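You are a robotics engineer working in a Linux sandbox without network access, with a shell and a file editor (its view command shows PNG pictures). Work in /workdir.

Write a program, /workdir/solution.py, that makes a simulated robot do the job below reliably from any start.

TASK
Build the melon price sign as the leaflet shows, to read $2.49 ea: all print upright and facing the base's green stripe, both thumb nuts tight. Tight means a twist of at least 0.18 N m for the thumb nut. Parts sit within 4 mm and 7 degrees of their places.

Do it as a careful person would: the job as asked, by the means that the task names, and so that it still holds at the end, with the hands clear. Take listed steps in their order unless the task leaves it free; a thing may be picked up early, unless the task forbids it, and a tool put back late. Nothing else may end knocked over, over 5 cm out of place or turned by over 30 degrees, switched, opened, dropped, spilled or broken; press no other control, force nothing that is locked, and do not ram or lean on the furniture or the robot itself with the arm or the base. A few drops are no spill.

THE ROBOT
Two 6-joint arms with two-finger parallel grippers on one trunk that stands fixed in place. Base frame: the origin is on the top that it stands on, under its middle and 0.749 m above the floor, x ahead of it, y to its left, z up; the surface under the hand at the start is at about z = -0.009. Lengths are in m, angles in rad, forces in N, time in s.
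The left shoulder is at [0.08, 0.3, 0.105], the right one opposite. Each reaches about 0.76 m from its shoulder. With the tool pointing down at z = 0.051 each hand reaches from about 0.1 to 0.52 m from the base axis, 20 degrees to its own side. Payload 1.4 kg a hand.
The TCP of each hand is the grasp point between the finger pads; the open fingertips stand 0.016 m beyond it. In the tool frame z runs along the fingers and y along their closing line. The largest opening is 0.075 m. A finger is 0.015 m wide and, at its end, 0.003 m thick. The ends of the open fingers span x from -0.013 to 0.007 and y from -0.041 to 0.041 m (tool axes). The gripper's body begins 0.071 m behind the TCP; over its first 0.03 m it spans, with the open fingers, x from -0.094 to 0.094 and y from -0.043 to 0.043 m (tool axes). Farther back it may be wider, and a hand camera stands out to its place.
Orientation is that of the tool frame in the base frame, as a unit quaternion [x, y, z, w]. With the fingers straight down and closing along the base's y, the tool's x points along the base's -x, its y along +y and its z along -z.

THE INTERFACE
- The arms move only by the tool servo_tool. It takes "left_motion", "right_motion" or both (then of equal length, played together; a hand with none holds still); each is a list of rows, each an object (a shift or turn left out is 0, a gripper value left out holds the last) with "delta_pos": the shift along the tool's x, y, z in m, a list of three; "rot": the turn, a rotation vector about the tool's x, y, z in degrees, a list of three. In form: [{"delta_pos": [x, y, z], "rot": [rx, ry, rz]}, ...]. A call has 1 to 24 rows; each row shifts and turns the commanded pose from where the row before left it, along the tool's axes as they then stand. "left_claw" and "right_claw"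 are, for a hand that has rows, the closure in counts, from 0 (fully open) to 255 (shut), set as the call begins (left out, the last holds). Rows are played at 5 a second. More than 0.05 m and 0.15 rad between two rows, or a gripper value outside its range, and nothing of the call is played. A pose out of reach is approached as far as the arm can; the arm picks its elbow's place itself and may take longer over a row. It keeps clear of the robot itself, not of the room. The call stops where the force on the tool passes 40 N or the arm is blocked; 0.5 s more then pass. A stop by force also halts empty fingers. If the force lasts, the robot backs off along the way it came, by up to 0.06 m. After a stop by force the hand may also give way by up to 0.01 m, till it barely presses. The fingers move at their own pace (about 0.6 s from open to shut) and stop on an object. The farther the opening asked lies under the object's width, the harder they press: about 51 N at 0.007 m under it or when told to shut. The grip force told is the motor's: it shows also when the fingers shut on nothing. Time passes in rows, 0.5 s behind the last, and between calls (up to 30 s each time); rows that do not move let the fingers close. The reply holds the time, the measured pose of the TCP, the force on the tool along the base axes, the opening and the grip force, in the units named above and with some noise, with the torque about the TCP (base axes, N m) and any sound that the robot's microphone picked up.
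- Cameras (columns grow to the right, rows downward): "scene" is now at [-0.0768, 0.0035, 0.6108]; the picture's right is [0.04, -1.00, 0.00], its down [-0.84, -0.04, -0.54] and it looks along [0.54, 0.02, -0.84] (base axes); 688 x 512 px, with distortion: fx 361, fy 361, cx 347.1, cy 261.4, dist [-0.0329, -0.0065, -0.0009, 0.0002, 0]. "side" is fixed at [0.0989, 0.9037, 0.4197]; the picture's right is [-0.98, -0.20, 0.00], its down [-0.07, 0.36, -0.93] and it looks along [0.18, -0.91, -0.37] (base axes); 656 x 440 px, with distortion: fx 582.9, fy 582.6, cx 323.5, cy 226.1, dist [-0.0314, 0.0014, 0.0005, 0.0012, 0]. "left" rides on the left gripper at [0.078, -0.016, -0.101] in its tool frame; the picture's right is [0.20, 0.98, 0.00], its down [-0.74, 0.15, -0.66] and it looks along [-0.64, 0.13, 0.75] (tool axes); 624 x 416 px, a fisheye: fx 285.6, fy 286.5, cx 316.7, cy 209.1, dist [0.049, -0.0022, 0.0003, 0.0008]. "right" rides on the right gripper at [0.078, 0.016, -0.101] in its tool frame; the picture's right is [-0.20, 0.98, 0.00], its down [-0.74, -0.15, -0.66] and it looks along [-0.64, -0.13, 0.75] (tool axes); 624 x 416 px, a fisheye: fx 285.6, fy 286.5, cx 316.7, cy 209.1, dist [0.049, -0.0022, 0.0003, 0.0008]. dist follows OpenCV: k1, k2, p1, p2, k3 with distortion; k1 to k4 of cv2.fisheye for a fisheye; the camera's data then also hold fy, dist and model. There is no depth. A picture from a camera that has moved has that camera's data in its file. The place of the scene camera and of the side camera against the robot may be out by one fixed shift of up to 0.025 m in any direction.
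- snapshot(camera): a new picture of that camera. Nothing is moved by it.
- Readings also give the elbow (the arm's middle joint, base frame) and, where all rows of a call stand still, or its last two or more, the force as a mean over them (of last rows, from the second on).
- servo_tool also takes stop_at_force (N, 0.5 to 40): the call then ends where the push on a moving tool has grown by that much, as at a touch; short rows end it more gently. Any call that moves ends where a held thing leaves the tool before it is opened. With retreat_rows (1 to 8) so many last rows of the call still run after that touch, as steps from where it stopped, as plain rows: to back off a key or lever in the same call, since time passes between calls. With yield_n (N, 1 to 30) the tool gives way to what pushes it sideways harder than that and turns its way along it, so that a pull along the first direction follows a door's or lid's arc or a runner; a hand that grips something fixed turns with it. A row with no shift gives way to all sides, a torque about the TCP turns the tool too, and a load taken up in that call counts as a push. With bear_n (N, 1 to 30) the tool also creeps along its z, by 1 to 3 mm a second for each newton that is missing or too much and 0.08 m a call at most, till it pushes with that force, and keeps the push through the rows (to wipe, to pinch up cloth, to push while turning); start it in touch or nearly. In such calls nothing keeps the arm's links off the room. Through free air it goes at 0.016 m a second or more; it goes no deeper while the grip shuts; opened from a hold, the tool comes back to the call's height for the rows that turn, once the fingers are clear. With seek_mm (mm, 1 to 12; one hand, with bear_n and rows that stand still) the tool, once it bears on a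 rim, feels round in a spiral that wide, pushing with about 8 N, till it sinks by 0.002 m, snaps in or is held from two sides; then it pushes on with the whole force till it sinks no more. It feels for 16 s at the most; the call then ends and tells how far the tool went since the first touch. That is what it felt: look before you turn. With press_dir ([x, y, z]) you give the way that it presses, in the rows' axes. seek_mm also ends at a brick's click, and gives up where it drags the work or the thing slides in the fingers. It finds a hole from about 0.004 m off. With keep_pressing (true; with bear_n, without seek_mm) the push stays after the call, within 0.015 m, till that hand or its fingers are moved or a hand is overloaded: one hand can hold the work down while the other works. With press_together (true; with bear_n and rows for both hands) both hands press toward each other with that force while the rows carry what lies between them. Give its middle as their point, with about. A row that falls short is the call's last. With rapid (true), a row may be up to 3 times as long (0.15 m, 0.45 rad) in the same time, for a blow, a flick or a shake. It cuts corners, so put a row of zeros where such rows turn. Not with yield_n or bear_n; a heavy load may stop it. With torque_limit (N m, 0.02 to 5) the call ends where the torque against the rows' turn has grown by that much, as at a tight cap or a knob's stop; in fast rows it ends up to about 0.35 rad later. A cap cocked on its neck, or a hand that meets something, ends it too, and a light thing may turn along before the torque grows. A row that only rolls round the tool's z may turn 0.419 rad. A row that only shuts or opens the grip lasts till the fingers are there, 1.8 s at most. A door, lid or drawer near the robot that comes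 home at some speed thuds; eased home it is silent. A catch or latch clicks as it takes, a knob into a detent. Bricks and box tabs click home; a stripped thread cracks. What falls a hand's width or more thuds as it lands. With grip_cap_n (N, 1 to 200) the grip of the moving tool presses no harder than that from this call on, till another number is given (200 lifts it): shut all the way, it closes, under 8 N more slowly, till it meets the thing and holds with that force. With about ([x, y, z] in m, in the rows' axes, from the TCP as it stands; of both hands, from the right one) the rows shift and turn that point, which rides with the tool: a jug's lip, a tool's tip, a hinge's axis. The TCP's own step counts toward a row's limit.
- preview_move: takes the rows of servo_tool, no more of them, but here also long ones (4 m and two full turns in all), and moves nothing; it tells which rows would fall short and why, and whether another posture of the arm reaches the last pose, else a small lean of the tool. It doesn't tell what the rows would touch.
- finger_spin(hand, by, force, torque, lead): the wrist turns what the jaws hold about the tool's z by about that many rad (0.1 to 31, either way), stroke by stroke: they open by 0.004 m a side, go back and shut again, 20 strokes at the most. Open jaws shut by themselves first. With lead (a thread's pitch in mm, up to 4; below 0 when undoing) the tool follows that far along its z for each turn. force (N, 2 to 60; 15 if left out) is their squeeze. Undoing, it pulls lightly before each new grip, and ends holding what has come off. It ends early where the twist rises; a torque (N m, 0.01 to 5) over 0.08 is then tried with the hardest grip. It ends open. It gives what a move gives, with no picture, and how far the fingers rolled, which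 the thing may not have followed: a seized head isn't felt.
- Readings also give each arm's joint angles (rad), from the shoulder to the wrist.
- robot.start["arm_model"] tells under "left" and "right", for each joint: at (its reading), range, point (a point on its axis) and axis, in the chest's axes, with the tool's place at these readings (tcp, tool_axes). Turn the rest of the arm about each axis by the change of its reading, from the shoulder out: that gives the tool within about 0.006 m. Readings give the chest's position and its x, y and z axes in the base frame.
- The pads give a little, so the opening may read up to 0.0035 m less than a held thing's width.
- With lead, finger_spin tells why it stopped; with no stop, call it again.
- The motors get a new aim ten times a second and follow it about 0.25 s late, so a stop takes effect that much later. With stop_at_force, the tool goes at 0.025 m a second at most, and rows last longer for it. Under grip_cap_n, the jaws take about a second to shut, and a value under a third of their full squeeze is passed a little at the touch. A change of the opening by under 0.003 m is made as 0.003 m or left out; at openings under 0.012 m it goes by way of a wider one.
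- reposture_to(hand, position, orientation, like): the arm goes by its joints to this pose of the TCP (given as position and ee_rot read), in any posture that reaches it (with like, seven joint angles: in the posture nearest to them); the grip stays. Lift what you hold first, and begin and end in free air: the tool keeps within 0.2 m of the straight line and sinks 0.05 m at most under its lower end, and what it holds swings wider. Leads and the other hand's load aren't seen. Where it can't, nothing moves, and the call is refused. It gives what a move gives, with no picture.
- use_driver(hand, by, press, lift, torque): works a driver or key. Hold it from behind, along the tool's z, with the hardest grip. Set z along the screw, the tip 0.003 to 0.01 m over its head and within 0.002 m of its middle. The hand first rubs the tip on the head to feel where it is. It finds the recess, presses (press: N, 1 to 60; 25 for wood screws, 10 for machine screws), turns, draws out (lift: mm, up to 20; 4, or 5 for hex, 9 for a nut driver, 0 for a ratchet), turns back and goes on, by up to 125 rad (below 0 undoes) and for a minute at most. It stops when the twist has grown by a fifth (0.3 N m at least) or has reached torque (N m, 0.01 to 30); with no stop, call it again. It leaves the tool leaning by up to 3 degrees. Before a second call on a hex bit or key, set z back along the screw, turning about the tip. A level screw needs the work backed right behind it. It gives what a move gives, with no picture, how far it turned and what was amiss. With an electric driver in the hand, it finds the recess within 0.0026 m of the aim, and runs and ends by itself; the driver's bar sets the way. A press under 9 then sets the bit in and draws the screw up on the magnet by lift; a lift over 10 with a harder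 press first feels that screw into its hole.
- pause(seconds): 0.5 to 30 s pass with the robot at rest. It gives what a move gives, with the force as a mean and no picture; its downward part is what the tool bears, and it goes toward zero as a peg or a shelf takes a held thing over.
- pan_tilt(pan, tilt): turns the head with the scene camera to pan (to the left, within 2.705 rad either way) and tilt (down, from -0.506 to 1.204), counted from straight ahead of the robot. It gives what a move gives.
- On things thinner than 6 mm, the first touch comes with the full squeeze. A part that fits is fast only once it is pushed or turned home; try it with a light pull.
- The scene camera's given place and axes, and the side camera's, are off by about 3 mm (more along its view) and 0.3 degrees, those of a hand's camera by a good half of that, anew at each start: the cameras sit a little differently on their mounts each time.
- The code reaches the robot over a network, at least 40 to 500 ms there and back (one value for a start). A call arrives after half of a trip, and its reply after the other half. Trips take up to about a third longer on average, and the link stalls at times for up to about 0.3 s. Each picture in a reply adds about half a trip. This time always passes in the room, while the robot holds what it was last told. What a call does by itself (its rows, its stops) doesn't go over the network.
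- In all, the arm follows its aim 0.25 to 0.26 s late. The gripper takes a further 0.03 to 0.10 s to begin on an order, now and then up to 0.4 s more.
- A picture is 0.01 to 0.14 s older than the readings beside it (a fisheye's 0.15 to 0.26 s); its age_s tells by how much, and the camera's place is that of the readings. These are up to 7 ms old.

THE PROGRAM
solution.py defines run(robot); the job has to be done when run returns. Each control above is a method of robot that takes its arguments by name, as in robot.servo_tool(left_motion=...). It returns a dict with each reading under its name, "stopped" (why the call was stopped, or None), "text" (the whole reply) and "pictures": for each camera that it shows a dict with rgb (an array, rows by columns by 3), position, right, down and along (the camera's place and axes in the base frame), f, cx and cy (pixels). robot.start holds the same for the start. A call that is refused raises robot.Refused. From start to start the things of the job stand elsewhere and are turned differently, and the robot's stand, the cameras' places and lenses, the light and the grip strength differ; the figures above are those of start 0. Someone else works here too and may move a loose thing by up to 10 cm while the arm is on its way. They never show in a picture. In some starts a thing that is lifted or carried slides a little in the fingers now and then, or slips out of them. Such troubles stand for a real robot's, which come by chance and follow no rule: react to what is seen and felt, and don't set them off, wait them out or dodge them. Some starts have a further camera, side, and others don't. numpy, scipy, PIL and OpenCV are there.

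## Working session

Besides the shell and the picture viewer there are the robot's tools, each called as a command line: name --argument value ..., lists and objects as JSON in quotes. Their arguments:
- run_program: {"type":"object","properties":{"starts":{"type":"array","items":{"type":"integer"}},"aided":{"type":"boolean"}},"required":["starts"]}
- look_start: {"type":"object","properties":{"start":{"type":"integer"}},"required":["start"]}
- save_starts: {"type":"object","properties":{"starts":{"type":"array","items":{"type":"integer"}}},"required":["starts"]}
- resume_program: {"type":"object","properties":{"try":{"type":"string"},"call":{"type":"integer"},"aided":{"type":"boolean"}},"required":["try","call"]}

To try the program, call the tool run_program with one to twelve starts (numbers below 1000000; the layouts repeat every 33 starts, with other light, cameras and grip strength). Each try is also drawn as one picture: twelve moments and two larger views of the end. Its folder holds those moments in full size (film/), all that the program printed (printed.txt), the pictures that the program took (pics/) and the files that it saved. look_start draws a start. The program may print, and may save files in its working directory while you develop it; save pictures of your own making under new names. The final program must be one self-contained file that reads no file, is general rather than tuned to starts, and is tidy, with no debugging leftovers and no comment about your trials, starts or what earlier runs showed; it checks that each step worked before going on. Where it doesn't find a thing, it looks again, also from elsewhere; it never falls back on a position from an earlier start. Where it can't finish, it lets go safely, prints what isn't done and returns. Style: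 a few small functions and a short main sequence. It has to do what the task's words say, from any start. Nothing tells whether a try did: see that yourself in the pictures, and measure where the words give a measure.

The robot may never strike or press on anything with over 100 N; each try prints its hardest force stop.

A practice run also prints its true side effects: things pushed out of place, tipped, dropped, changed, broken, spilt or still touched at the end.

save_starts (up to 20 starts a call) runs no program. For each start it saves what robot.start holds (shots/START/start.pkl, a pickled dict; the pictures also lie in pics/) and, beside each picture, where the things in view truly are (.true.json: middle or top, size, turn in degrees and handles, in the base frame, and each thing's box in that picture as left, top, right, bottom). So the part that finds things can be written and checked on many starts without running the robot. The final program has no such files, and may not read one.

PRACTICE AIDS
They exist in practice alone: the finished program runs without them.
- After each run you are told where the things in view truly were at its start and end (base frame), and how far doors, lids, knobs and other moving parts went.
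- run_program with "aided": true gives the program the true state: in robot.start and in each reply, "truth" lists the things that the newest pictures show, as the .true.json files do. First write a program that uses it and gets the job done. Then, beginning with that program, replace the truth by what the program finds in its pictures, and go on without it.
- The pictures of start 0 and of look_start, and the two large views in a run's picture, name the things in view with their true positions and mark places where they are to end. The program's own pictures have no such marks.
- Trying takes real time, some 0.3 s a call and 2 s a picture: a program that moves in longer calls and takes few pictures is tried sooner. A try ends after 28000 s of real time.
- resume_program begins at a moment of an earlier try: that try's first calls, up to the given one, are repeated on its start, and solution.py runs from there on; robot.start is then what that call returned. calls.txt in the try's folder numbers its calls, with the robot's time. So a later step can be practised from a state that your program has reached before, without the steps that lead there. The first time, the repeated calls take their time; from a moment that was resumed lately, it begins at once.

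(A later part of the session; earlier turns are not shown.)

```bash
cd /workdir && cat src/c_belief.py src/b_shapes.py
```

```text
# ---------------------------------------------------------------- what is where

class Setback(Exception):
    """A step did not work out and may be tried again."""


class Astray(Setback):
    """Something is not where it was thought to be."""


class Belief:
    """One Gaussian over all uncertain numbers: arm calibration, lenses, poses of things."""

    def __init__(self):
        self.mean, self.cov = np.zeros(0), np.zeros((0, 0))

    def add(self, sigma):
        at = np.arange(len(sigma)) + len(self.mean)
        self.mean, self.cov = np.pad(self.mean, (0, len(at))), np.pad(self.cov, (0, len(at)))
        self.blur(at, np.diag(sigma))
        return at

    def root(self):
        return np.linalg.cholesky(self.cov + 1e-13 * np.eye(len(self.cov)))

    def impose(self, row, excess, sigma):
        """Takes in that a combination of the numbers is too high by the excess, give or take sigma."""
        gain = self.cov @ row / (row @ self.cov @ row + sigma ** 2)
        self.mean, self.cov = self.mean - gain * excess, self.cov - np.outer(gain, row @ self.cov)

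    def blur(self, at, noise, keep=1.):
        """Lets the numbers fade to the share keep and adds the columns of noise as new doubt."""
        scale = np.ones(len(self.mean))
        scale[at] = keep
        self.mean, self.cov = self.mean * scale, self.cov * np.outer(scale, scale)
        self.cov[np.ix_(at, at)] += noise @ noise.T


def doubt(shifts, turns, frame=np.eye(4)):
    """Pose noise in mm and degrees along the axes of a frame."""
    return adjoint(frame) * np.r_[np.multiply(shifts, [MM] * 3), np.multiply(turns, [PI / 180] * 3)]


class Frame:
    """An uncertain pose that rides on its parent."""

    def __init__(self, belief, parent, local, noise):
        self.belief, self.at = belief, belief.add([0] * 6)
        self.attach(parent, local, noise)

    def attach(self, parent, local, noise):
        self.parent, self.rest = parent, local
        self.belief.blur(self.at, noise, keep=0)

    def loosen(self, noise):
        self.belief.blur(self.at, noise)

    def local(self):
        return self.rest @ twist(self.belief.mean[self.at])

    def pose(self):
        return self.parent.pose() @ self.local() if self.parent else self.local()

    def sway(self):
        """The twist of this frame in the room per unit of each uncertain number."""
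        J = self.parent.sway() if self.parent else np.zeros((6, len(self.belief.mean)))
        J[:, self.at] = adjoint(self.pose())
        return J


class Thing(Frame):
    def __init__(self, cell, name, shape, parent, local, noise):
        super().__init__(cell.belief, parent, local, noise)
        self.cell, self.name, self.shape = cell, name, shape
        self.homes, self.fallen, self.unread = [], False, (-1, 1) * (shape is BASE)
        cell.things[name] = self

    def root(self):
        """The thing on the table or in a hand that carries this one."""
        return self.parent.root() if isinstance(self.parent, Thing) else self

    def lost(self):
        return self.middle()[2] < -1

    def middle(self):
        return (self.pose() @ [0, 0, self.shape.size[2] / 2, 1])[:3]

    def reverse(self, axis):
        """Takes the thing to be turned by half a turn about its middle."""
        T = shift(z=self.shape.size[2] / 2) @ turn(axis, PI) @ shift(z=-self.shape.size[2] / 2)
        self.attach(self.parent, self.local() @ T, adjoint(T) @ self.belief.root()[self.at])

    def drift(self, mm, degrees, pose=None, askew=False):
        """Doubt about a thing that may have been pushed along the table, or may even lie askew."""
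        size, middle = self.shape.size, shift(z=self.shape.size[2] / 2)
        if askew:
            return doubt(.7 * mm, np.degrees(mm * MM / np.sqrt(size @ size - size ** 2)), middle)
        middle[:3, :3] = (self.pose() if pose is None else pose)[:3, :3].T
        return doubt([mm, mm, 0], [0, 0, max(degrees, mm * self.fallen * .06 / size.max())], middle)

    def slide(self, mm, degrees):
        """Doubt about a held thing that may have slid and turned between the pads."""
        by_edges = self.shape.size[1] < .01 and abs(self.local()[1, 1]) < .5
        turns = degrees * np.array([.3, 3, .3] if by_edges else [.1, 1, .1])
        return doubt([mm, mm / 20, mm], turns, inv(self.local()) @ PAD)

    def play(self):
        """Doubt about a part that sits loosely in its seat, or in its holder."""
        if self.shape.size[0] > .1:
            return doubt([.7, .7, .2], [3 if self.root().shape is PANEL_HOLDER else .2 if self.shape is BAR else .5, .1, .2])
        return doubt([.4, .4, .1], [3 if self.shape.size[1] < .01 else .4, .4, 1.5])

    def solids(self):
        """Its boxes as (pose, half size)."""
        boxes = self.shape.boxes
        return list(zip(self.pose() @ shift(*boxes[:, :3].T), boxes[:, 3:]))


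MASSES = np.array([[0, 0, 0, 0], [0, 0, .13, 1.24], [.12, 0, .055, .85], [.05, 0, -.055, .46],
                   [0, 0, 0, .35], [-.005, 0, -.04, .5]])
OFFSET = np.array([.005, .008, .009, .05, .04, .055])
LEVERS = np.array([[0, 0, 0, .24, 0, 0], [0, 0, 0, 0, -.166, .044], [0] * 6])
WOBBLE = np.array([.0015, .0007, .0008, .0015, .0018, .002])
PLAY = np.array([.0027, .0002, 0, .0015, .0025, .0005])
SAG = np.array([0, .001, .0012, .008, .012, 0])
FRICTION = np.radians([.2, .47, .38, .3, .27, .28])
STILL = {'delta_pos': [0, 0, 0]}


def friction(q):
    """By how much each joint trails its command; the shoulder's friction grows as the arm reaches out."""
    return FRICTION * np.clip(1 + np.sin(q) * [0, .8, 0, 0, 0, 0], .6, 1.4)


class Arm:
    """One arm: its readings, its commanded pose, and the errors between readings and truth."""

    def __init__(self, cell, hand):
        self.cell, self.hand, belief, start = cell, hand, cell.belief, cell.robot.start
        self.foot = shift(.06, .3 * SIDE[hand])
        self.stand = Frame(belief, None, self.foot @ turn('y', -.015), doubt(1.5, [.25, .4, .2]))
        self.at = belief.add(np.r_[np.zeros(6), WOBBLE, PLAY / 2, SAG / 2, .005, .005, .003])
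        belief.blur(np.r_[self.at[:6], self.at[24:]], np.r_[np.eye(6), LEVERS] * OFFSET)
        belief.mean[self.at[12:24]] = np.r_[PLAY, SAG]
        self.q, self.lash, self.bias = np.zeros((3, 6))
        self.read(start)
        self.aim, self.aim_doubt = links(hand, self.q)[-1], np.zeros((6, 6))
        self.camera = Frame(belief, self, inv(self.aim) @ camera_pose(start['pictures'][hand]),
                            doubt([1.3, 1.3, 2], .2))
        self.lens = belief.add([.003, .8, .8])

    def read(self, reply):
        a, s = reply[self.hand + '_joint angles'], SIDE[self.hand]
        frames = links(self.hand, np.array([-s * a[0], a[1], a[3], a[4], s * (a[5] - PI / 2), s * a[6]]))
        frames[-1][:3, 3] = reply[self.hand + '_position']
        step = joints_for(self.hand, frames[-1]) - self.q
        self.q = self.q + step
        self.opening = reply[self.hand + '_grip_width']
        self.push, self.torque = reply[self.hand + '_contact_force'][2], reply[self.hand + '_wrist_torque'][2]
        self.lash = np.clip(self.lash - step / .003, -1, 1)
        centres = np.array([apply(T, m[:3])[0] for T, m in zip(frames, MASSES)])
        load = np.array([np.cross(MASSES[j:, 3] @ (centres[j:] - frames[j][:3, 3]), -9.8 * UP)
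                         @ frames[j][:3, AXES[j]] for j in range(6)])
        self.bend = np.hstack([np.eye(6), np.eye(6), np.diag(np.clip(40 * load + self.lash, -1, 1)), np.diag(load)])
        self.wobble(min(1, norm(step) / .5))

    def wobble(self, share):
        """A move renews this share of the errors that differ from one posture to the next."""
        self.cell.belief.blur(self.at[6:12], np.diag(WOBBLE) * (share + .2 * (share > .002)) ** .5, (1 - share) ** .5)

    def miss(self, q):
        """What the true joint angles have over the readings q."""
        errors = self.cell.belief.mean[self.at]
        return self.bend @ errors[:24] + joints_per_shift(self.hand, q) @ errors[24:]

    def frames(self, q):
        """True link frames at the readings q."""
        root = self.stand.pose() @ inv(self.foot)
        return [root @ T for T in links(self.hand, q + self.miss(q))]

    def joints(self, T):
        """Readings at which the tool truly is at T; out of reach the elbow's is that of a straight arm."""
        q = true = joints_for(self.hand, self.foot @ inv(self.stand.pose()) @ T)
        for _ in range(2 if q.size > 200 else 5):
            q = true - self.miss(q)
        return np.where(true[..., 2:3] > .4, q, true)

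    def limits(self, q):
        """The range of the readings near q; the true joints must keep within theirs too."""
        miss = self.miss(q)
        return LOW - np.minimum(miss, 0), HIGH - np.maximum(miss, 0)

    def clip(self, q):
        return np.clip(q, *self.limits(q))

    def slack(self, q):
        """How far the joints are from their nearest limit, and from postures in which the arm can't be steered."""
        low, high = self.limits(q)
        return np.min([(q - low).min(-1), (high - q).min(-1), q[..., 2] - .5, 8 * (wrist_radius(q) - .05)], 0)

    def pose(self):
        return self.frames(self.q)[-1]

    def sway(self):
        J = self.stand.sway()
        J[:, self.at] = jacobian(self.frames(self.q), np.zeros(3)) @ np.c_[self.bend, joints_per_shift(self.hand, self.q)]
        return J

    def balls(self, q, opening):
        """Groups of (centres in the room, radii)."""
        frames = self.frames(q)
        return [(apply(frames[link], balls[:, :3]), balls[:, 3]) for link, balls in arm_balls(self.hand, opening)]

    def other(self):
        return next(arm for arm in self.cell.arms if arm is not self)

    def held(self):
        return next((thing for thing in self.cell.things.values() if thing.parent is self), None)

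    def play(self, rows, **options):
        """Runs rows; tells whether they were all played in full."""
        for i in range(0, len(rows), 24):
            reply = self.cell.robot.servo_tool(**{self.hand + '_motion': rows[i:i + 24]}, **options)
            self.cell.read(reply)
            if reply['stopped'] or 'out of reach' in reply['text']:
                self.aim = links(self.hand, self.q - friction(self.q) * self.lash * (not reply['stopped']))[-1]
                self.aim_doubt = np.eye(6) * (0 if reply['stopped'] else .02) ** 2
                if reply['stopped'] and 'torque' not in reply['stopped']:
                    self.other().aim = links(self.other().hand, self.other().q)[-1]
                    raise Setback(reply['stopped'])
                return False
        return True

    def drive(self, path, pace=1., **options):
        """Commands straight joint moves through the points of a path; tells whether they were played in full."""
        rows, here = [], self.q
        for goal in map(self.clip, path):
            begin = joints_for(self.hand, self.aim)
            probe = links(self.hand, np.linspace(begin, goal, 9))[-1]
            steps = np.array([untwist(step) for step in inv(probe[:-1]) @ probe[1:]])
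            count = 8 * max(norm(steps[:, :3], axis=1).max() / .04, norm(steps[:, 3:], axis=1).max() / .14) / pace
            for T in links(self.hand, np.linspace(begin, goal, int(count) + 2)[1:])[-1]:
                step, self.aim = untwist(inv(self.aim) @ T), T
                rows.append({'delta_pos': step[:3].tolist(), 'rot': np.degrees(step[3:]).tolist()})
            rows += [STILL] * int(count * pace > 1)
        played = self.play(rows, **options)
        lag = untwist(inv(self.aim) @ links(self.hand, self.q)[-1])
        if norm(lag[:3]) > .06 * max(norm((self.aim - self.foot)[:2, 3]), .5) or norm(lag[3:]) > .2:
            if path[-1] is not here:
                self.drive([self.q])
            self.aim = links(self.hand, self.q)[-1] if path[-1] is here else self.aim
            raise Setback(f'the {self.hand} arm is held back')
        return played

    def trim_aim(self):
        """Corrects the commanded pose, which the robot never tells, by where the arm has come to rest in free air."""
        frames = links(self.hand, self.q)
        H, noise = inv(jacobian(frames, np.zeros(3))), doubt(1, .12, frames[-1])
        spread = self.aim_doubt + noise @ noise.T
        gain = spread @ H.T @ inv(H @ spread @ H.T + .008 ** 2 * np.eye(6))
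        self.aim = twist(gain @ (self.q - friction(self.q) * self.lash / 2 - joints_for(self.hand, self.aim))) @ self.aim
        self.aim_doubt = spread - gain @ H @ spread

    def grip(self, opening, wait=2):
        """Sets the fingers; if a stop cuts that short, it asks once more."""
        claw = {self.hand + '_claw': int(np.clip(round(255 * (1 - opening / .075)), 0, 255))}
        try:
            self.play([STILL] * wait, **claw)
        except Setback:
            self.play([STILL] * wait, **claw)


class Cell:
    """The robot and all that is known of the table in front of it."""

    def __init__(self, robot):
        self.robot, self.belief, self.things = robot, Belief(), {}
        self.random = np.random.default_rng(0)
        self.table = Frame(self.belief, None, shift(z=-.006), doubt([0, 0, 4], 0))
        self.arms = [Arm(self, hand) for hand in SIDE]

    def read(self, reply):
        for arm in self.arms:
            arm.read(reply)

    def solids(self, spared):
        """Boxes of the table, the arms' foot plates and all things but the spared ones."""
        return ([(self.table.pose() @ shift(z=-.1), np.array([2, 2, .1]))]
                + [(arm.foot @ shift(z=-.008), np.array([.04, .1, .01])) for arm in self.arms]
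                + [solid for thing in self.things.values() if thing not in spared for solid in thing.solids()])

    def load_of(self, thing):
        """The thing, followed by all that it carries."""
        return [thing] + [part for other in self.things.values() if other.parent is thing for part in self.load_of(other)]


def beads(a, b, radius, count):
    """A row of balls (x, y, z, radius), given in mm."""
    return np.c_[np.linspace(a, b, count), np.full(count, radius)] * MM


def finger_balls(depths):
    """Balls that fill a finger at these distances from its tip."""
    radii = np.interp(depths, [0, 31, 61], [1.4, 4.5, 11])
    return np.vstack([beads((7 - r, r, 16 - d), (1.3 * r - 5 - .88 * d, r, 16 - d), r, 2 + (d > 10))
                      for d, r in zip(depths, radii)])


FINGER = [finger_balls([1.5, 7, 13, 21, 31]),
          np.vstack([finger_balls([32, 44, 58]), beads((-6, 15, -57), (-82, 14, -61), 15, 4)])]
LIMBS = [(0, beads((0, 0, -40), (15, 0, 40), 52, 3)),
         (1, beads((0, 0, 50), (0, 0, 264), 42, 5)),
         (2, beads((30, 0, 45), (190, 0, 60), 42, 4)),
         (3, np.vstack([beads((0, 0, 0), (62, 0, -74), 42, 3), beads((0, 0, -74), (0, 0, -74), 38, 1)])),
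         (6, beads((-44, 0, -115), (-44, 0, -140), 36, 2)),
         (6, np.vstack([beads((-1, y, -85), (-80, y, -88), 22, 3) for y in (-26, 26)])),
         (6, beads((-2, 0, -83), (-84, 0, -83), 13, 7)),
         (6, beads((10, 0, -115), (55, 0, -112), 16, 3))]


def arm_balls(hand, opening):
    """The arm as convex groups of balls: a list of (link, balls)."""
    camera = np.array([[85, -17 * SIDE[hand], -109, 20]]) * MM
    fingers = [(6, (balls + [0, opening / 2, 0, 0]) * [1, s, 1, 1]) for balls in FINGER for s in (1, -1)]
    return LIMBS + [(6, camera)] + fingers


# ---------------------------------------------------------------- shapes (mm)
# A part's origin is the middle of its foot; x runs along it, z up, the print faces -y.

SHARP, HOLE, ROUND = range(3)
UP = np.array([0, 0, 1.])
EDGE_NUMBERS = itertools.count()


def line(a, b, face, other_face, kind=SHARP, number=None):
    """Samples of an edge: point, step to the next, the two face normals, kind, edge number."""
    a, b = np.array(a, float) * MM, np.array(b, float) * MM
    n = max(1, round(norm(b - a) / .0015))
    rest = np.r_[(b - a) / n, face, other_face, kind, next(EDGE_NUMBERS) if number is None else number]
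    return np.c_[a + (np.arange(n)[:, None] + .5) / n * (b - a), np.tile(rest, (n, 1))]


def rect(w, d, x=0, y=0):
    return [(x + i * w / 2, y + j * d / 2) for i, j in ((-1, -1), (1, -1), (1, 1), (-1, 1))]


def arc(r, x=0, y=0, angles=range(0, 360, 20)):
    return [(x + r * np.cos(t), y + r * np.sin(t)) for t in np.radians(angles)]


def loft(rings, kind=SHARP, foot=True):
    """Edges of a solid through rings (anticlockwise outline, height) with equally many corners."""
    rings = np.array([np.c_[outline, [z] * len(outline)] for outline, z in rings], float)
    nexts = np.roll(rings, -1, 1)
    faces = np.cross(nexts[1:] - rings[:-1], rings[1:] - nexts[:-1])
    faces = np.r_[[0 * rings[0] - UP], faces / norm(faces, axis=-1)[..., None], [0 * rings[0] + UP]]
    edges = []
    for k, i in np.ndindex(rings.shape[:2]):
        if (k or foot) and faces[k, i] @ faces[k + 1, i] < .99:
            edges.append(line(rings[k, i], nexts[k, i], faces[k, i], faces[k + 1, i]))
        if k:
            edges.append(line(rings[k - 1, i], rings[k, i], faces[k, i], faces[k, i - 1], kind))
    return np.vstack(edges)


def prism(outline, low, high, kind=SHARP, foot=True):
    return loft([(outline, low), (outline, high)], kind, foot)


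def hole(outline, z):
    return np.vstack([line([*a, z], [*b, z], UP, UP, HOLE) for a, b in zip(outline, outline[1:] + outline[:1])])


def moved(edges, rotation):
    return np.c_[apply(rotation, edges[:, :12].reshape(-1, 3)).reshape(-1, 12), edges[:, 12:]]


def cutout(outline):
    """Edges of a standing 4 mm sheet."""
    return moved(prism(outline, -2, 2, ROUND), turn('x', PI / 2))


def box(w, d, low, high, x=0, y=0):
    return np.array([x, y, (low + high) / 2, w / 2, d / 2, (high - low) / 2]) * MM


class Shape:
    """Edges to look for, and boxes (middle, half size) that hide and obstruct."""

    def __init__(self, edges, boxes):
        self.edges, self.boxes = np.vstack(edges), np.array(boxes)
        self.size = np.ptp(self.edges[:, :3], axis=0)
        cells = np.unique(np.round(self.edges[:, :3] / .012), axis=0, return_index=True)[1]
        self.points = self.edges[cells, :3]


def block(w, d, h, holes=()):
    return Shape([prism(rect(w, d), 0, h)] + [hole(outline, h) for outline in holes], [box(w, d, 0, h)])


def plate(w, d, h, lead_in):
    return Shape([loft([(rect(w - 4, d / 2), 0), (rect(w, d), lead_in), (rect(w, d), h)])], [box(w, d, 0, h)])


def post_shape():
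    def grooved(half):
        return [(-12, -9), (12, -9), (12, -half), (5, -half), (5, half), (12, half), (12, 9), (-12, 9)]

    lower = loft([(rect(19, 13), 0), (rect(24, 18), 4), (rect(24, 18), 76.5)])
    stud = [(arc(r, STUD, 0, range(0, 360, 30)), z) for r, z in ((3, 143), (3, 165.5), (2, 167))]
    return Shape([lower[lower[:, 2] < .0764], loft(stud, ROUND, foot=False),
                  loft([(grooved(2.65), 76.5), (grooved(2.65), 139), (grooved(4.6), 143)], foot=False)],
                 [box(24, 18, 0, 76.5), box(17, 18, 0, 143, -3.5), box(5.5, 5.5, 143, 167, STUD)]
                 + [box(24, d, 0, h, 0, s * (9 - d / 2)) for s in (-1, 1) for d, h in ((6.3, 139), (4.4, 143))])


def star_outline():
    rays = [arc(24 if angle % 30 else 28, 0, 39.5, [angle])[0] for angle in range(-60, 241, 15)]
    return [(-12, 0), (12, 0)] + rays


FINGER_OUTLINE = np.array([(7, 59.2, -45), (7, 46.4, -15), (7, 40, 16), (7, 37.5, 16), (-4.9, 37.5, 16),
                           (-23.8, 37.8, -6), (-45.7, 39.5, -30)])
OPEN_FINGERS = Shape([line(a * [1, s, 1], b * [1, s, 1], UP, -UP)
                      for a, b in zip(FINGER_OUTLINE, FINGER_OUTLINE[1:]) for s in (1, -1)], [])
STUD = -3
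BASE = block(274, 90, 24, [rect(38.6, 6.7, 41 * i) for i in range(-2, 3)] + [rect(25.2, 19.5, x) for x in (-116, 116)])
TILE = plate(37, 5, 68, 3)
POST = post_shape()
STRIP = plate(220.4, 4, 18, 2)
PANEL = plate(220.4, 4, 47, 2)
BAR = block(268, 20, 12, [outline for s in (-1, 1) for outline in (arc(4.2, 119 * s), rect(25.2, 5.2, 45 * s))])
NUT = Shape([loft([(arc(12.7), 5), (arc(12.2), 15)], ROUND), hole(arc(3.5, 0, 0, range(0, 360, 30)), 15)],
            [box(24, 24, 5, 15), box(10, 10, 0, 5)])
RIND = hole(arc(27, 0, 44, range(180, 361, 20)) + arc(29.3, 0, 44, range(360, 179, -20)), 2)
MELON = Shape([cutout([(-12, 0), (12, 0)] + arc(32, 0, 44, np.r_[-68:1:17, 180:249:17])), moved(RIND, turn('x', PI / 2))],
              [box(64, 4, 18, 44), box(24, 4, 0, 18)])
STAR = Shape([cutout(star_outline())], [box(54, 4, 15, 67), box(24, 4, 0, 15)])
TILE_HOLDER = Shape([prism(rect(220, 110), 0, 17.7), prism(rect(220, 41, 0, 34.5), 17.7, 50, foot=False)],
                    [box(220, 110, 0, 17.7), box(220, 41, 0, 50, 0, 34.5)])
POST_HOLDER = block(280, 60, 24)
PANEL_HOLDER = block(170, 90, 14)
LEAFLET = Shape([moved(prism(rect(420, 315, 0, 157.5), -1, 0), turn('x', 1.))],
                [box(420, 200 - y, 0, 1.56 * y + 45, 0, 100 + y / 2) for y in range(0, 160, 30)])
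WALL = Shape([line((0, 0, 0), (1, 0, 0), -UP, -UP)], [box(3000, 100, 0, 1000, 0, 50)])
```

```bash
cd /workdir && cat src/d_vision.py src/e_motion.py
```

```text
# ---------------------------------------------------------------- measuring with edges

def camera_pose(picture):
    T = shift(*picture['position'])
    T[:3, :3] = Rotation.from_matrix(np.transpose([picture[k] for k in ('right', 'down', 'along')])).as_matrix()
    return T


def hidden(eye, points, thing, own):
    """Which points the thing hides from the eye; own marks those that lie on the thing itself."""
    found = np.zeros(len(points), bool)
    for T, half in thing.solids():
        origin, rays = (eye - T[:3, 3]) @ T[:3, :3], (points - eye) @ T[:3, :3] + 1e-12
        a, b = (-half + 2e-4 - origin) / rays, (half - 2e-4 - origin) / rays
        enter, leave = np.minimum(a, b).max(1), np.maximum(a, b).min(1)
        found |= (0 < enter) & (enter < leave) & (np.where(own, leave, enter) < 1)
    return found


class View:
    """What a hand's camera is expected to show from where it is now."""

    def __init__(self, arm):
        self.arm, self.cell = arm, arm.cell
        self.data = arm.cell.robot.start['pictures'][arm.hand]
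        self.postures = [(other.q, other.bend) for other in self.cell.arms]
        self.covers, self.eye = list(self.robot_covers()), arm.camera.pose()[:3, 3]

    def __enter__(self):
        """Within a with block the arms count as standing where they stood for this view."""
        now = [(other.q, other.bend) for other in self.cell.arms]
        for other, (other.q, other.bend) in zip(self.cell.arms, self.postures):
            other.wobble(1)
        self.postures = now
        return self

    def __exit__(self, *error):
        self.__enter__()

    def project(self, points):
        """Pixels of points given in the camera's frame."""
        zoom, dx, dy = self.cell.belief.mean[self.arm.lens]
        r = np.hypot(points[..., 0], points[..., 1]) + 1e-12
        angle = np.arctan2(r, points[..., 2])
        scale = self.data['f'] * (1 + zoom) * angle * np.polyval([*self.data['dist'][::-1], 1], angle ** 2) / r
        return points[..., :2] * scale[..., None] + [self.data['cx'] + dx, self.data['cy'] + dy]

    def rays(self, pixels):
        """Directions in the camera's frame in which the pixels look."""
        offsets, table = (pixels - [self.data['cx'], self.data['cy']]) / self.data['f'], np.linspace(0, 1.4, 100)
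        r = norm(offsets, axis=1) + 1e-9
        angle = np.interp(r, table * np.polyval([*self.data['dist'][::-1], 1], table ** 2), table)
        return np.c_[offsets * (np.sin(angle) / r)[:, None], np.cos(angle)]

    def robot_covers(self):
        """For the lens rim and each piece of the robot: the pixels it covers, and its bounding planes on the near side."""
        rim = np.ones(self.data['rgb'].shape[:2], np.uint8)
        cv2.circle(rim, (round(self.data['cx']), round(self.data['cy'])), round(1.14 * self.data['f']), 0, -1)
        rim[[0, -1]] = rim[:, [0, -1]] = 1
        yield rim, np.zeros((0, 3)), np.zeros(0)
        for arm in self.cell.arms:
            frames = inv(self.arm.camera.pose()) @ arm.frames(arm.q)
            for link, balls in arm_balls(arm.hand, arm.opening):
                points = apply(frames[link], (balls[:, None, :3] + balls[:, None, 3:] * SPHERE).reshape(-1, 3))
                normals = SPHERE @ frames[link][:3, :3].T
                bounds = (points @ normals.T).max(0)
                points = points[points[:, 2] > np.maximum(.3 * norm(points, axis=1), .035)]
                if len(points) > 2:
                    hull = cv2.convexHull(self.project(points).round().astype(np.int32))
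                    cover = cv2.polylines(cv2.fillConvexPoly(np.zeros_like(rim), hull, 1), [hull], True, 1, 4)
                    yield cover, normals[bounds < 0], bounds[bounds < 0] + .006 * (arm is self.arm and arm.opening < .008)

    def pixels(self, points):
        """Pixels of points of the room, and whether the robot leaves them in sight."""
        local = apply(inv(self.arm.camera.pose()), points)
        pixels, seen = self.project(local), np.ones(local.shape[:-1], bool)
        index = np.clip(pixels, 0, np.array(self.data['rgb'].shape[1::-1]) - 1).astype(int)
        for cover, normals, bounds in self.covers:
            covered = seen & (cover[index[..., 1], index[..., 0]] > 0)
            seen[covered] = (local[covered] @ normals.T > bounds - .001).any(1)
        return pixels, seen

    def in_sight(self, thing, points):
        """Pixels of points given in the thing's frame, and whether nothing but the thing itself hides them."""
        points = apply(thing.pose(), points)
        pixels, seen = self.pixels(points)
        for other in self.cell.things.values():
            seen &= (other is thing) | ~hidden(self.eye, points.reshape(-1, 3), other, False).reshape(seen.shape)
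        return pixels, seen

    def edges(self, things):
        """Visible edge samples: pixel, normal, kind, edge number, owner, pixel shift per uncertain number."""
        camera, camera_sway, found = self.arm.camera.pose(), self.arm.camera.sway(), []
        to_camera, eye = inv(camera), camera[:3, 3]
        for owner, thing in enumerate(things):
            T, edges = thing.pose(), thing.shape.edges
            points = apply(T, edges[:, :3])
            facing = (edges[:, 6:12].reshape(-1, 2, 3) @ ((eye - points) @ T[:3, :3])[..., None])[..., 0] > 0
            pixels, keep = self.pixels(points)
            keep &= facing.any(1) & ~(facing.all(1) & (edges[:, 12] == ROUND))
            for part in self.cell.load_of(thing)[1:]:
                filled = (np.abs(apply(inv(part.pose()), points)) <= part.shape.size / [2, 2, 1] + .003).all(1)
                keep &= ~(filled & (edges[:, 12] == HOLE))
            along = self.project(apply(to_camera @ T, edges[:, :3] + edges[:, 3:6])) - pixels
            length = norm(along, axis=1) + 1e-9
            grain = np.hypot(1, .08 / norm(points - eye, axis=1))
            spacing = grain * (2 if thing.parent in self.cell.arms else 3.5)
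            keep &= np.diff(np.floor(np.cumsum(np.minimum(length / spacing, 1) * keep)), prepend=0) > 0
            normals = along[:, ::-1] * [-1, 1] * (grain / length)[:, None]
            points, pixels, normals, grain = (values[keep] for values in (points, pixels, normals, grain[:, None]))
            nudged = self.project(apply(to_camera, points[:, None] + 1e-5 * np.eye(3))) - pixels[:, None]
            slope = (nudged @ normals[..., None])[..., 0] / 1e-5
            H = np.c_[slope, np.cross(points, slope)] @ (thing.sway() - camera_sway)
            H[:, self.arm.lens] = np.c_[((pixels - [self.data['cx'], self.data['cy']]) * normals).sum(1), normals]
            found.append(np.c_[points, pixels, normals, edges[keep, 12:], np.full(len(H), owner), H / grain ** 2])
        found = np.vstack(found)
        for thing in self.cell.things.values():
            if len(found):
                found = found[~hidden(eye, found[:, :3], thing, thing in things and found[:, 9] == things.index(thing))]
        return found[:, 3:5], found[:, 5:7], *found[:, 7:10].T.astype(int), found[:, 10:]


SPHERE = np.array([p / norm(p) for p in itertools.product((-1, 0, 1), repeat=3) if any(p)])
SLIDES = np.kron([[-.008], [.008], [-.016], [.016]], [[0, 0, 1], [1, 0, 0]])


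def best_fit(A, offsets, weights, starts, widths):
    """Soft matching of predicted edges to candidate offsets from many starts; returns the best."""
    for width in widths:
        pull = weights * np.exp(-.5 * ((offsets - (starts @ A.T)[..., None]) / width) ** 2)
        total = pull.sum(2) + .15
        trust, target = 1 - .15 / total, (pull * offsets).sum(2) / total
        stiffness = max(2 * width, 1) ** 2 * np.eye(A.shape[1]) + (A.T * trust[:, None]) @ A
        starts = np.linalg.solve(stiffness, (target @ A)[..., None])[..., 0]
    best = np.argmax(np.log(total).sum(1) - (starts ** 2).sum(1))
    return starts[best], trust[best], target[best] / (trust[best] + 1e-9)


class Photo(View):
    """A new picture of a hand's camera."""

    def __init__(self, arm):
        arm.cell.read(arm.cell.robot.pause(seconds=.5))
        super().__init__(arm)
        self.rgb = arm.cell.robot.snapshot(camera=arm.hand)['pictures'][arm.hand]['rgb']
        self.light = cv2.GaussianBlur(255 * (self.rgb.astype(np.float32) / 255) ** 2.2, (0, 0), .6)
        self.expected, self.found, self.surprise = collections.Counter(), collections.Counter(), 0

    def colours(self, thing, points):
        """Colours at rows of points of the thing, and whether these are in sight."""
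        pixels, seen = self.in_sight(thing, points)
        return log_colours(sample(cv2.GaussianBlur(self.rgb, (3, 3), .7), pixels)) - self.arm.wood, seen

    def contrasts(self, pixels, normals, kinds, reach):
        """Offsets and weights of the strongest steps in colour along each normal."""
        steps = np.arange(-reach - 1.5, reach + 1.6, .5)
        lines = pixels[:, None] + steps[:, None] * normals[:, None]
        side = normals[:, None, ::-1] * [1, -1]
        colour = np.mean([cv2.remap(self.light, (lines + k * side).astype(np.float32), None, cv2.INTER_LINEAR,
                                    borderMode=cv2.BORDER_REPLICATE) for k in range(-2, 3)], 0)
        change = colour[:, 2:] - colour[:, :-2]
        size = np.sqrt((change ** 2).mean(2)) * ((kinds[:, None] != HOLE) | (change.sum(2) > 0))
        a, b, c = size[:, :-2], size[:, 1:-1], size[:, 2:]
        strength = ((b > a) & (b >= c)) * b / np.sqrt(colour[:, 2:-2].mean(2) + 20)
        offsets = steps[2:-2] + np.clip(.25 * (a - c) / np.minimum(a - 2 * b + c, -1e-6), -1, 1)
        best = np.arange(len(pixels))[:, None], np.argsort(-strength, 1)[:, :6 if reach > 5 else 2]
        return offsets[best], strength[best] ** 3 / (strength[best] ** 3 + .027)

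    def match(self, things, least=.55):
        """Fits the edges of things to the picture; the belief keeps the fit if enough of them are there."""
        belief = self.cell.belief
        pixels, normals, kinds, numbers, owners, H = self.edges(things)
        if len(H) < 10:
            return 0
        prior, root = belief.mean, belief.root()
        widest = min(36, 3 * np.percentile(norm(H @ root, axis=1), 90) + 3)
        z = np.zeros(len(prior))
        for stage, reach in enumerate([r for r in (widest, widest / 4, widest / 10) if r > 2.5] + [2]):
            if stage:
                belief.mean = prior + root @ z
                pixels, normals, kinds, numbers, owners, H = self.edges(things)
                belief.mean = prior
                if len(H) < 10:
                    return 0
            A = H @ root
            offsets, weights = self.contrasts(pixels, normals, kinds, reach)
            offsets += (A @ z)[:, None]
            some = slice(None, None, 1 + len(A) // 250 * (reach > 4))
            power, modes = (part[..., -24:] for part in np.linalg.eigh(A.T @ A / len(A)))
            scatter = self.cell.random.normal(size=(80 if reach > 10 else 25 if reach > 4 else 1, 24))
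            scatter[0] = 0
            starts = z @ modes + scatter / np.sqrt(1 + bool(stage) * np.abs(power) * (4 / reach) ** 2)
            widths = np.geomspace(max(reach / 4.5, .8), max(reach / 24, .7), 8 if reach > 4 else 4)
            fit, trust, target = best_fit(A[some] @ modes, offsets[some], weights[some], starts, widths)
            z = modes @ fit
        worth = 1 / np.sqrt(3 + np.bincount(numbers)[numbers])
        for owner, thing in enumerate(things):
            self.expected[thing], self.found[thing] = worth @ (owners == owner), worth @ ((owners == owner) & (trust > .5))
        share, self.surprise = np.average(trust > .5, weights=worth), z @ z
        if share > least:
            weight = trust / (.2 + .06 * np.bincount(numbers, trust)[numbers])
            spread = inv(np.eye(len(z)) + A.T * weight @ A)
            belief.mean, belief.cov = prior + root @ spread @ (A.T * weight @ target), root @ spread @ root.T
        return share

    def share(self, thing):
        return self.found[thing] / max(self.expected[thing], 3)

    def lacks(self, thing, least=.4):
        found, expected = (sum(counts[part] for part in self.cell.load_of(thing)) for counts in (self.found, self.expected))
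        return expected > 8 and found < least * expected

    def match_loosely(self, thing, things, noise, jumps=(0,)):
        """Like match, but lets the thing have moved by a jump and the noise where that explains clearly more edges."""
        belief, outcomes = self.cell.belief, []
        prior = belief.mean, belief.cov
        for loose, jump in [(False, 0)] + [(True, jump) for jump in jumps]:
            belief.mean, belief.cov = prior
            thing.loosen(noise * loose)
            belief.mean[thing.at[:3]] += jump
            share = self.match(things)
            count = sum(self.expected[t] for t in things)
            missing = (1 - share) * count + loose * (.07 * count + 1.5) + .3 * self.surprise
            if not loose or (share > (.82 if np.any(jump) else .6) and count > .7 * outcomes[0][1]):
                outcomes.append((missing, count, belief.mean, belief.cov, self.expected.copy(), self.found.copy()))
            if share > .88 or count < 8:
                break
        _, _, belief.mean, belief.cov, self.expected, self.found = min(outcomes, key=lambda outcome: outcome[0])
        if belief.mean is not outcomes[0][2]:
            note('   moved', thing.name, np.array([o[:2] for o in outcomes]).ravel(), 1000 * (belief.mean - prior[0])[thing.at])

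    def match_slid(self, thing):
        """Tries whether a held thing that fits poorly has slid a long way between the fingers."""
        if thing.parent in self.cell.arms and self.share(thing) < .85:
            self.match_loosely(thing, [thing], thing.slide(3, 3), SLIDES)

    def match_ends(self, thing):
        """Slides the strip along itself onto its lime colour; edges tell little about that."""
        (length, depth, height), belief = thing.shape.size, self.cell.belief
        x, shifts, eye = np.arange(-170, 171) * MM, np.arange(-45, 46) * MM, apply(inv(thing.pose()), self.eye)[0]
        colours, seen = self.colours(thing, np.stack(np.broadcast_arrays(x, [[-MM], [0], [MM]], height / 2), -1))
        overhang = np.abs(x - eye[0]) / max(abs(2 * eye[1] / depth), abs(2 * eye[2] / height - 1), 1)
        votes = seen.all(0) * np.clip(limeness(colours).max(0) / .12 - 1.8, -1, 1)
        scores = (np.abs(x - shifts[:, None]) < length / 2 + overhang) @ votes - .2 * np.abs(shifts) / MM
        if scores.max() > max(scores[45] + 2, 35) and self.share(thing) > .55:
            note('   ends', thing.name, shifts[np.argmax(scores)] * 1000, scores.max(), scores[45])
            thing.loosen(doubt([2, 0, 0], 0))
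            belief.mean[thing.at[0]] += shifts[np.argmax(scores)]
            self.match([thing])

    def match_all(self):
        roots = [thing for thing in self.cell.things.values() if thing.root() is thing]
        sizes = {thing: len(self.edges(self.cell.load_of(thing))[0]) for thing in roots}
        for thing in sorted(filter(sizes.get, roots), key=sizes.get, reverse=True):
            if thing.parent in self.cell.arms:
                self.match_loosely(thing, [thing], thing.slide(3, 4))
            else:
                thing.loosen(thing.drift(.2, .03))
                self.match_loosely(thing, self.cell.load_of(thing), thing.drift(4, 2, askew=thing.fallen))
            for part in self.cell.load_of(thing)[1:]:
                if part.shape in (POST, BAR) and self.expected[part] > 8 and self.share(part) < .7:
                    self.match_loosely(part, [part], 5 * part.play())
        return self


def look(arm, sought=None):
    """Takes a picture and corrects the belief with all known things that it shows; searches wider for a sought one."""
    photo = Photo(arm).match_all()
    if sought:
        photo.match_slid(sought)
    if sought and sought.root() is not sought and photo.share(sought) < .7:
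        photo.match_loosely(sought, [sought], 2 * sought.play())
    if sought and photo.lacks(sought) and sought.root().parent is arm.cell.table:
        photo.match_loosely(sought.root(), arm.cell.load_of(sought.root()), sought.root().drift(12, 3))
    if sought and sought.shape is STRIP and sought.parent is not arm.other():
        photo.match_ends(sought)
    return photo


def seen_share(photos, thing):
    """The share of the thing's edges that matched pictures have where they should be."""
    return (sum(photo.found[thing] for photo in photos) + 1) / (sum(photo.expected[thing] for photo in photos) + 1)


def common_spots(photos):
    """Spots seen in two pictures: the numbers of both pictures and the two rays."""
    sift, matcher, spots, pairs = cv2.SIFT_create(1200, contrastThreshold=.02), cv2.BFMatcher(), [], []
    for photo in photos:
        keys, looks = sift.detectAndCompute(photo.rgb, 1 - np.max([cover for cover, *_ in photo.covers], 0))
        spots.append((photo.rays(np.reshape([key.pt for key in keys], (-1, 2))), looks))
    for (i, (rays, looks)), (j, (other_rays, other_looks)) in itertools.combinations(enumerate(spots), 2):
        if min(len(rays), len(other_rays)) > 2:
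            forth, back = ({a.queryIdx: a.trainIdx for a, b in matcher.knnMatch(*two, 2) if a.distance < .72 * b.distance}
                           for two in ((looks, other_looks), (other_looks, looks)))
            found = [np.r_[i, j, rays[a], other_rays[b]] for a, b in forth.items()
                     if back.get(b) == a and rays[a] @ other_rays[b] < .9999]
            pairs += found[::1 + len(found) // 40]
    pairs = np.reshape(pairs, (-1, 8))
    return pairs[:, :2].T.astype(int), np.array([pairs[:, 2:5], pairs[:, 5:]])


def align_cameras(photos):
    """Corrects the calibration of the arms so that the rays to a spot from different pictures meet."""
    belief, (numbers, rays) = photos[0].cell.belief, common_spots(photos)
    prior, root = belief.mean, belief.root()
    z = np.zeros(len(prior))
    for width in np.geomspace(.08, .005, 16):
        poses, sways = [], []
        for photo in photos:
            with photo:
                poses.append(photo.arm.camera.pose())
                sways.append(photo.arm.camera.sway() @ root)
        poses, sways = np.array(poses)[numbers], np.array(sways)[numbers]
        (a, b), eyes = (poses[..., :3, :3] @ rays[..., None])[..., 0], poses[..., :3, 3]
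        moments = np.cross(eyes, [a, b])
        scale = norm(np.cross(eyes[1] - eyes[0], [a, b]), axis=(0, 2))
        miss = (a * moments[1] + b * moments[0]).sum(1) / scale
        slope = np.c_[np.cross(b, a), np.cross(moments[1], a) + np.cross(b, moments[0])] / scale[:, None]
        A = (slope[:, None] @ (sways[1] - sways[0]))[:, 0]
        weight = 1e4 / (1 + (miss / width) ** 4)
        spread = inv(np.eye(len(z)) + A.T * weight @ A)
        z = spread @ (A.T * weight @ (A @ z - miss))
        belief.mean = prior + root @ z
    belief.cov = root @ spread @ root.T


# ---------------------------------------------------------------- moving without touching

PARK = np.array([0, -.6, 1.45, 1.48, 0, 0])
ESCAPE = np.array([.025, .06, .12])
MAST = np.vstack([beads((0, 0, 10), (0, 0, 50), 58, 2), beads((-5, 0, 110), (-130, 0, 600), 35, 10)])


class Room:
    """All that an arm must keep clear of. Spared things are left out; postures are those of the other arm."""

    def __init__(self, arm, spared=(), postures=None):
        self.arm, self.load = arm, arm.held()
        solids = arm.cell.solids([self.load, *spared])
        self.poses, self.halves = inv([T for T, _ in solids]), np.array([half for _, half in solids])
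        other = arm.other()
        groups = other.balls(other.q, 0)[:1]
        for q in [other.q] if postures is None else postures:
            groups += [(centres, radii + .012 * (radii > .03)) for centres, radii in other.balls(q, other.opening)[1:]]
        self.posts = np.vstack([MAST, np.column_stack(joined(groups))])

    def gaps(self, centres, radii):
        """Clearance of each ball from the surroundings."""
        gap = ball_gaps(centres, radii, self.posts[:, :3], self.posts[:, 3])
        points = np.ascontiguousarray(centres.reshape(-1, 3).T)
        for T, half in zip(self.poses, self.halves):
            outside = np.maximum(np.abs(T[:3, :3] @ points + T[:3, 3:]) - half[:, None], 0)
            gap = np.minimum(gap, np.sqrt((outside ** 2).sum(0)).reshape(gap.shape) - radii)
        return gap

    def check(self, q, opening, loaded=False):
        """Centres and clearances of the arm's balls, for a list of readings q."""
        groups = self.arm.balls(q, opening)
        if loaded and self.load:
            points = self.load.shape.points
            groups.append((apply(self.arm.frames(q)[-1] @ self.load.local(), points), np.full(len(points), .002)))
        (centres, radii), outer = joined(groups[1:]), joined(groups[4:])
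        gap = self.gaps(centres, radii)
        own = gap[:, -len(outer[1]):]
        inner = joined([(c, r + margin) for (c, r), margin in zip(groups, (.003, 0, -.005))])
        np.minimum(own, ball_gaps(*outer, *inner), out=own)
        return centres, gap

    def clearance(self, q, opening, loaded=False):
        return self.check(q, opening, loaded)[1].min(1) if len(q) else np.zeros(0)


def joined(groups):
    return np.concatenate([c for c, _ in groups], -2), np.concatenate([r for _, r in groups])


def ball_gaps(centres, radii, others, other_radii):
    square = ((centres ** 2).sum(-1)[..., None] + (others ** 2).sum(-1)[..., None, :]
              - 2 * centres @ np.swapaxes(others, -1, -2))
    return (np.sqrt(np.abs(square)) - other_radii).min(-1) - radii


def route(arm, goal):
    """A joint path to the goal that keeps a margin, which may shrink only toward its two ends."""
    room, random = Room(arm), arm.cell.random
    end_centres, end_gaps = room.check(np.array([arm.q, goal]), arm.opening, True)
    end_margins = end_gaps - .3 * np.abs(end_gaps) - .001

    def free(a, b, margin=.025, growth=.15):
        for step in (.2, .025):
            q = np.linspace(a, b, int(np.abs(b - a).max() / step) + 3)
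            centres, gaps = room.check(q, arm.opening, True)
            away = norm(centres[:, None] - end_centres, axis=-1)
            if wrist_radius(q).min() < .04 or (gaps < np.minimum(margin, (end_margins + growth * away).min(1))).any():
                return False
        return True

    if end_gaps[1].min() < -.004:
        return []
    if free(arm.q, goal):
        return [goal]
    trees = [[[arm.q]], [[goal]]]
    for tree in trees:
        T = arm.frames(tree[0][0])[-1]
        back, *sideways = (T @ shift(side * ESCAPE, 0, -ESCAPE) for side in (0, 1, -1))
        for escape in (back, shift(z=ESCAPE) @ T, *sideways):
            path = tree[0]
            for via in arm.clip(arm.joints(escape)):
                if free(path[-1], via, growth=.06):
                    path = path + [via]
                    tree.append(path)
    for attempt in range(500):
        caution, boldness = (.025 - attempt * 3e-5, .15 - attempt * 2e-4), min(1, .15 + attempt / 80)
        via = arm.q + np.clip(random.uniform(-.3, 1.3), 0, 1) * (goal - arm.q)
        via[1:5] += random.uniform(0, boldness) * (PARK - via)[1:5]
        via = arm.clip(np.clip(via + random.normal(0, .4 * boldness * random.random(), 6), LOW + .03, HIGH - .03))
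        reached = []
        for tree in trees:
            nearest = sorted(tree, key=lambda path: norm(path[-1] - via))[:3]
            reached.append(next((path + [via] for path in nearest if free(path[-1], via, *caution)), None))
            tree += filter(None, reached[-1:])
        if all(reached):
            rest, path = reached[0] + reached[1][-2::-1], []
            while len(rest) > 1:
                rest = rest[next(k for k in range(len(rest) - 1, 0, -1) if k == 1 or free(rest[0], rest[k])):]
                path.append(rest[0])
            return path
    return []


def reach(arm, q):
    """Goes to the readings q if there is a free way; tells whether there was."""
    for load in filter(None, [arm.held(), arm.other().held()]):
        load.loosen(load.slide(2, 1))
    for _ in range(2):
        path = route(arm, arm.clip(q))
        if not path:
            return False
        arm.bias *= .3
        if arm.drive(path[:-1] + [path[-1] + lead(arm, *[arm.q, *path][-2:])]):
            arm.trim_aim()
            break
    return True


def travel(arm, q):
    if not reach(arm, q):
        raise Setback(f'no free way for the {arm.hand} arm')


def lead(arm, start, goal):
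    """How far the command must run ahead for the joints to get to the goal against their friction."""
    return friction(goal) * np.clip((goal - start) / .002, -1, 1) + arm.bias


def make_way(arm, postures):
    """Parks the arm high up and clear of the postures that the other arm is going to take."""
    parks = PARK + np.outer([0, .5, 1, -.5, 1.4], [SIDE[arm.hand], 0, 0, 0, 0, 0])
    parks[:, 5] = 0 if arm.held() else arm.q[5]
    theirs = joined([group for q in postures for group in arm.other().balls(q, .075)])
    room = np.minimum(ball_gaps(*joined(arm.balls(parks, .075)[2:]), *theirs).min(1), .09)
    order = np.argsort((Room(arm, postures=[]).clearance(parks, .075) < .03) - room, kind='stable')
    return any(np.abs(arm.q - q).max() < .1 or reach(arm, q) for q in parks[order])


def park_both(cell):
    """Parks the arms in whichever order they get past each other."""
    for arm in 2 * cell.arms:
        make_way(arm, [arm.other().q])


def open_to(arm, opening):
    """Sets the opening of the empty hand, after withdrawing it if something is near the fingers."""
    if abs(arm.opening - opening) < .002:
        return
    if min(Room(arm).clearance(arm.q[None], w)[0] for w in np.linspace(arm.opening, opening, 4)) < .005:
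        if not make_way(arm, [arm.other().q]):
            raise Setback(f'no room to open the {arm.hand} hand')
    arm.grip(opening)


def steer(arm, T, pace=.4):
    """Moves the tool in a straight line to a pose close by."""
    move, ahead = untwist(inv(arm.pose()) @ T), lead(arm, arm.q, arm.joints(T))
    shares = np.linspace(0, 1, int(max(norm(move[:3]) / .015, norm(move[3:]) / .13)) + 2)[1:]
    arm.drive([arm.joints(arm.pose() @ twist(move * u)) + ahead for u in shares], pace)


def learn(arm, T, gain=.4):
    """Remembers by how much the joints fell short of the tool pose T."""
    bias = arm.bias + gain * (arm.joints(T) - arm.q)
    move = jacobian(arm.frames(arm.q), T[:3, 3]) @ bias
    arm.bias = bias / max(1, norm(move[:3]) / .009, norm(move[3:]) / .03, norm(bias) / .08)


def settle(arm, target, tolerance=.001, tries=4):
    """Steers until the tool is at the pose that target() gives."""
    for _ in range(tries):
        error = untwist(inv(arm.pose()) @ target())
        if norm(error[:3]) + .03 * norm(error[3:]) < tolerance:
            break
        steer(arm, target())
        learn(arm, target())
```

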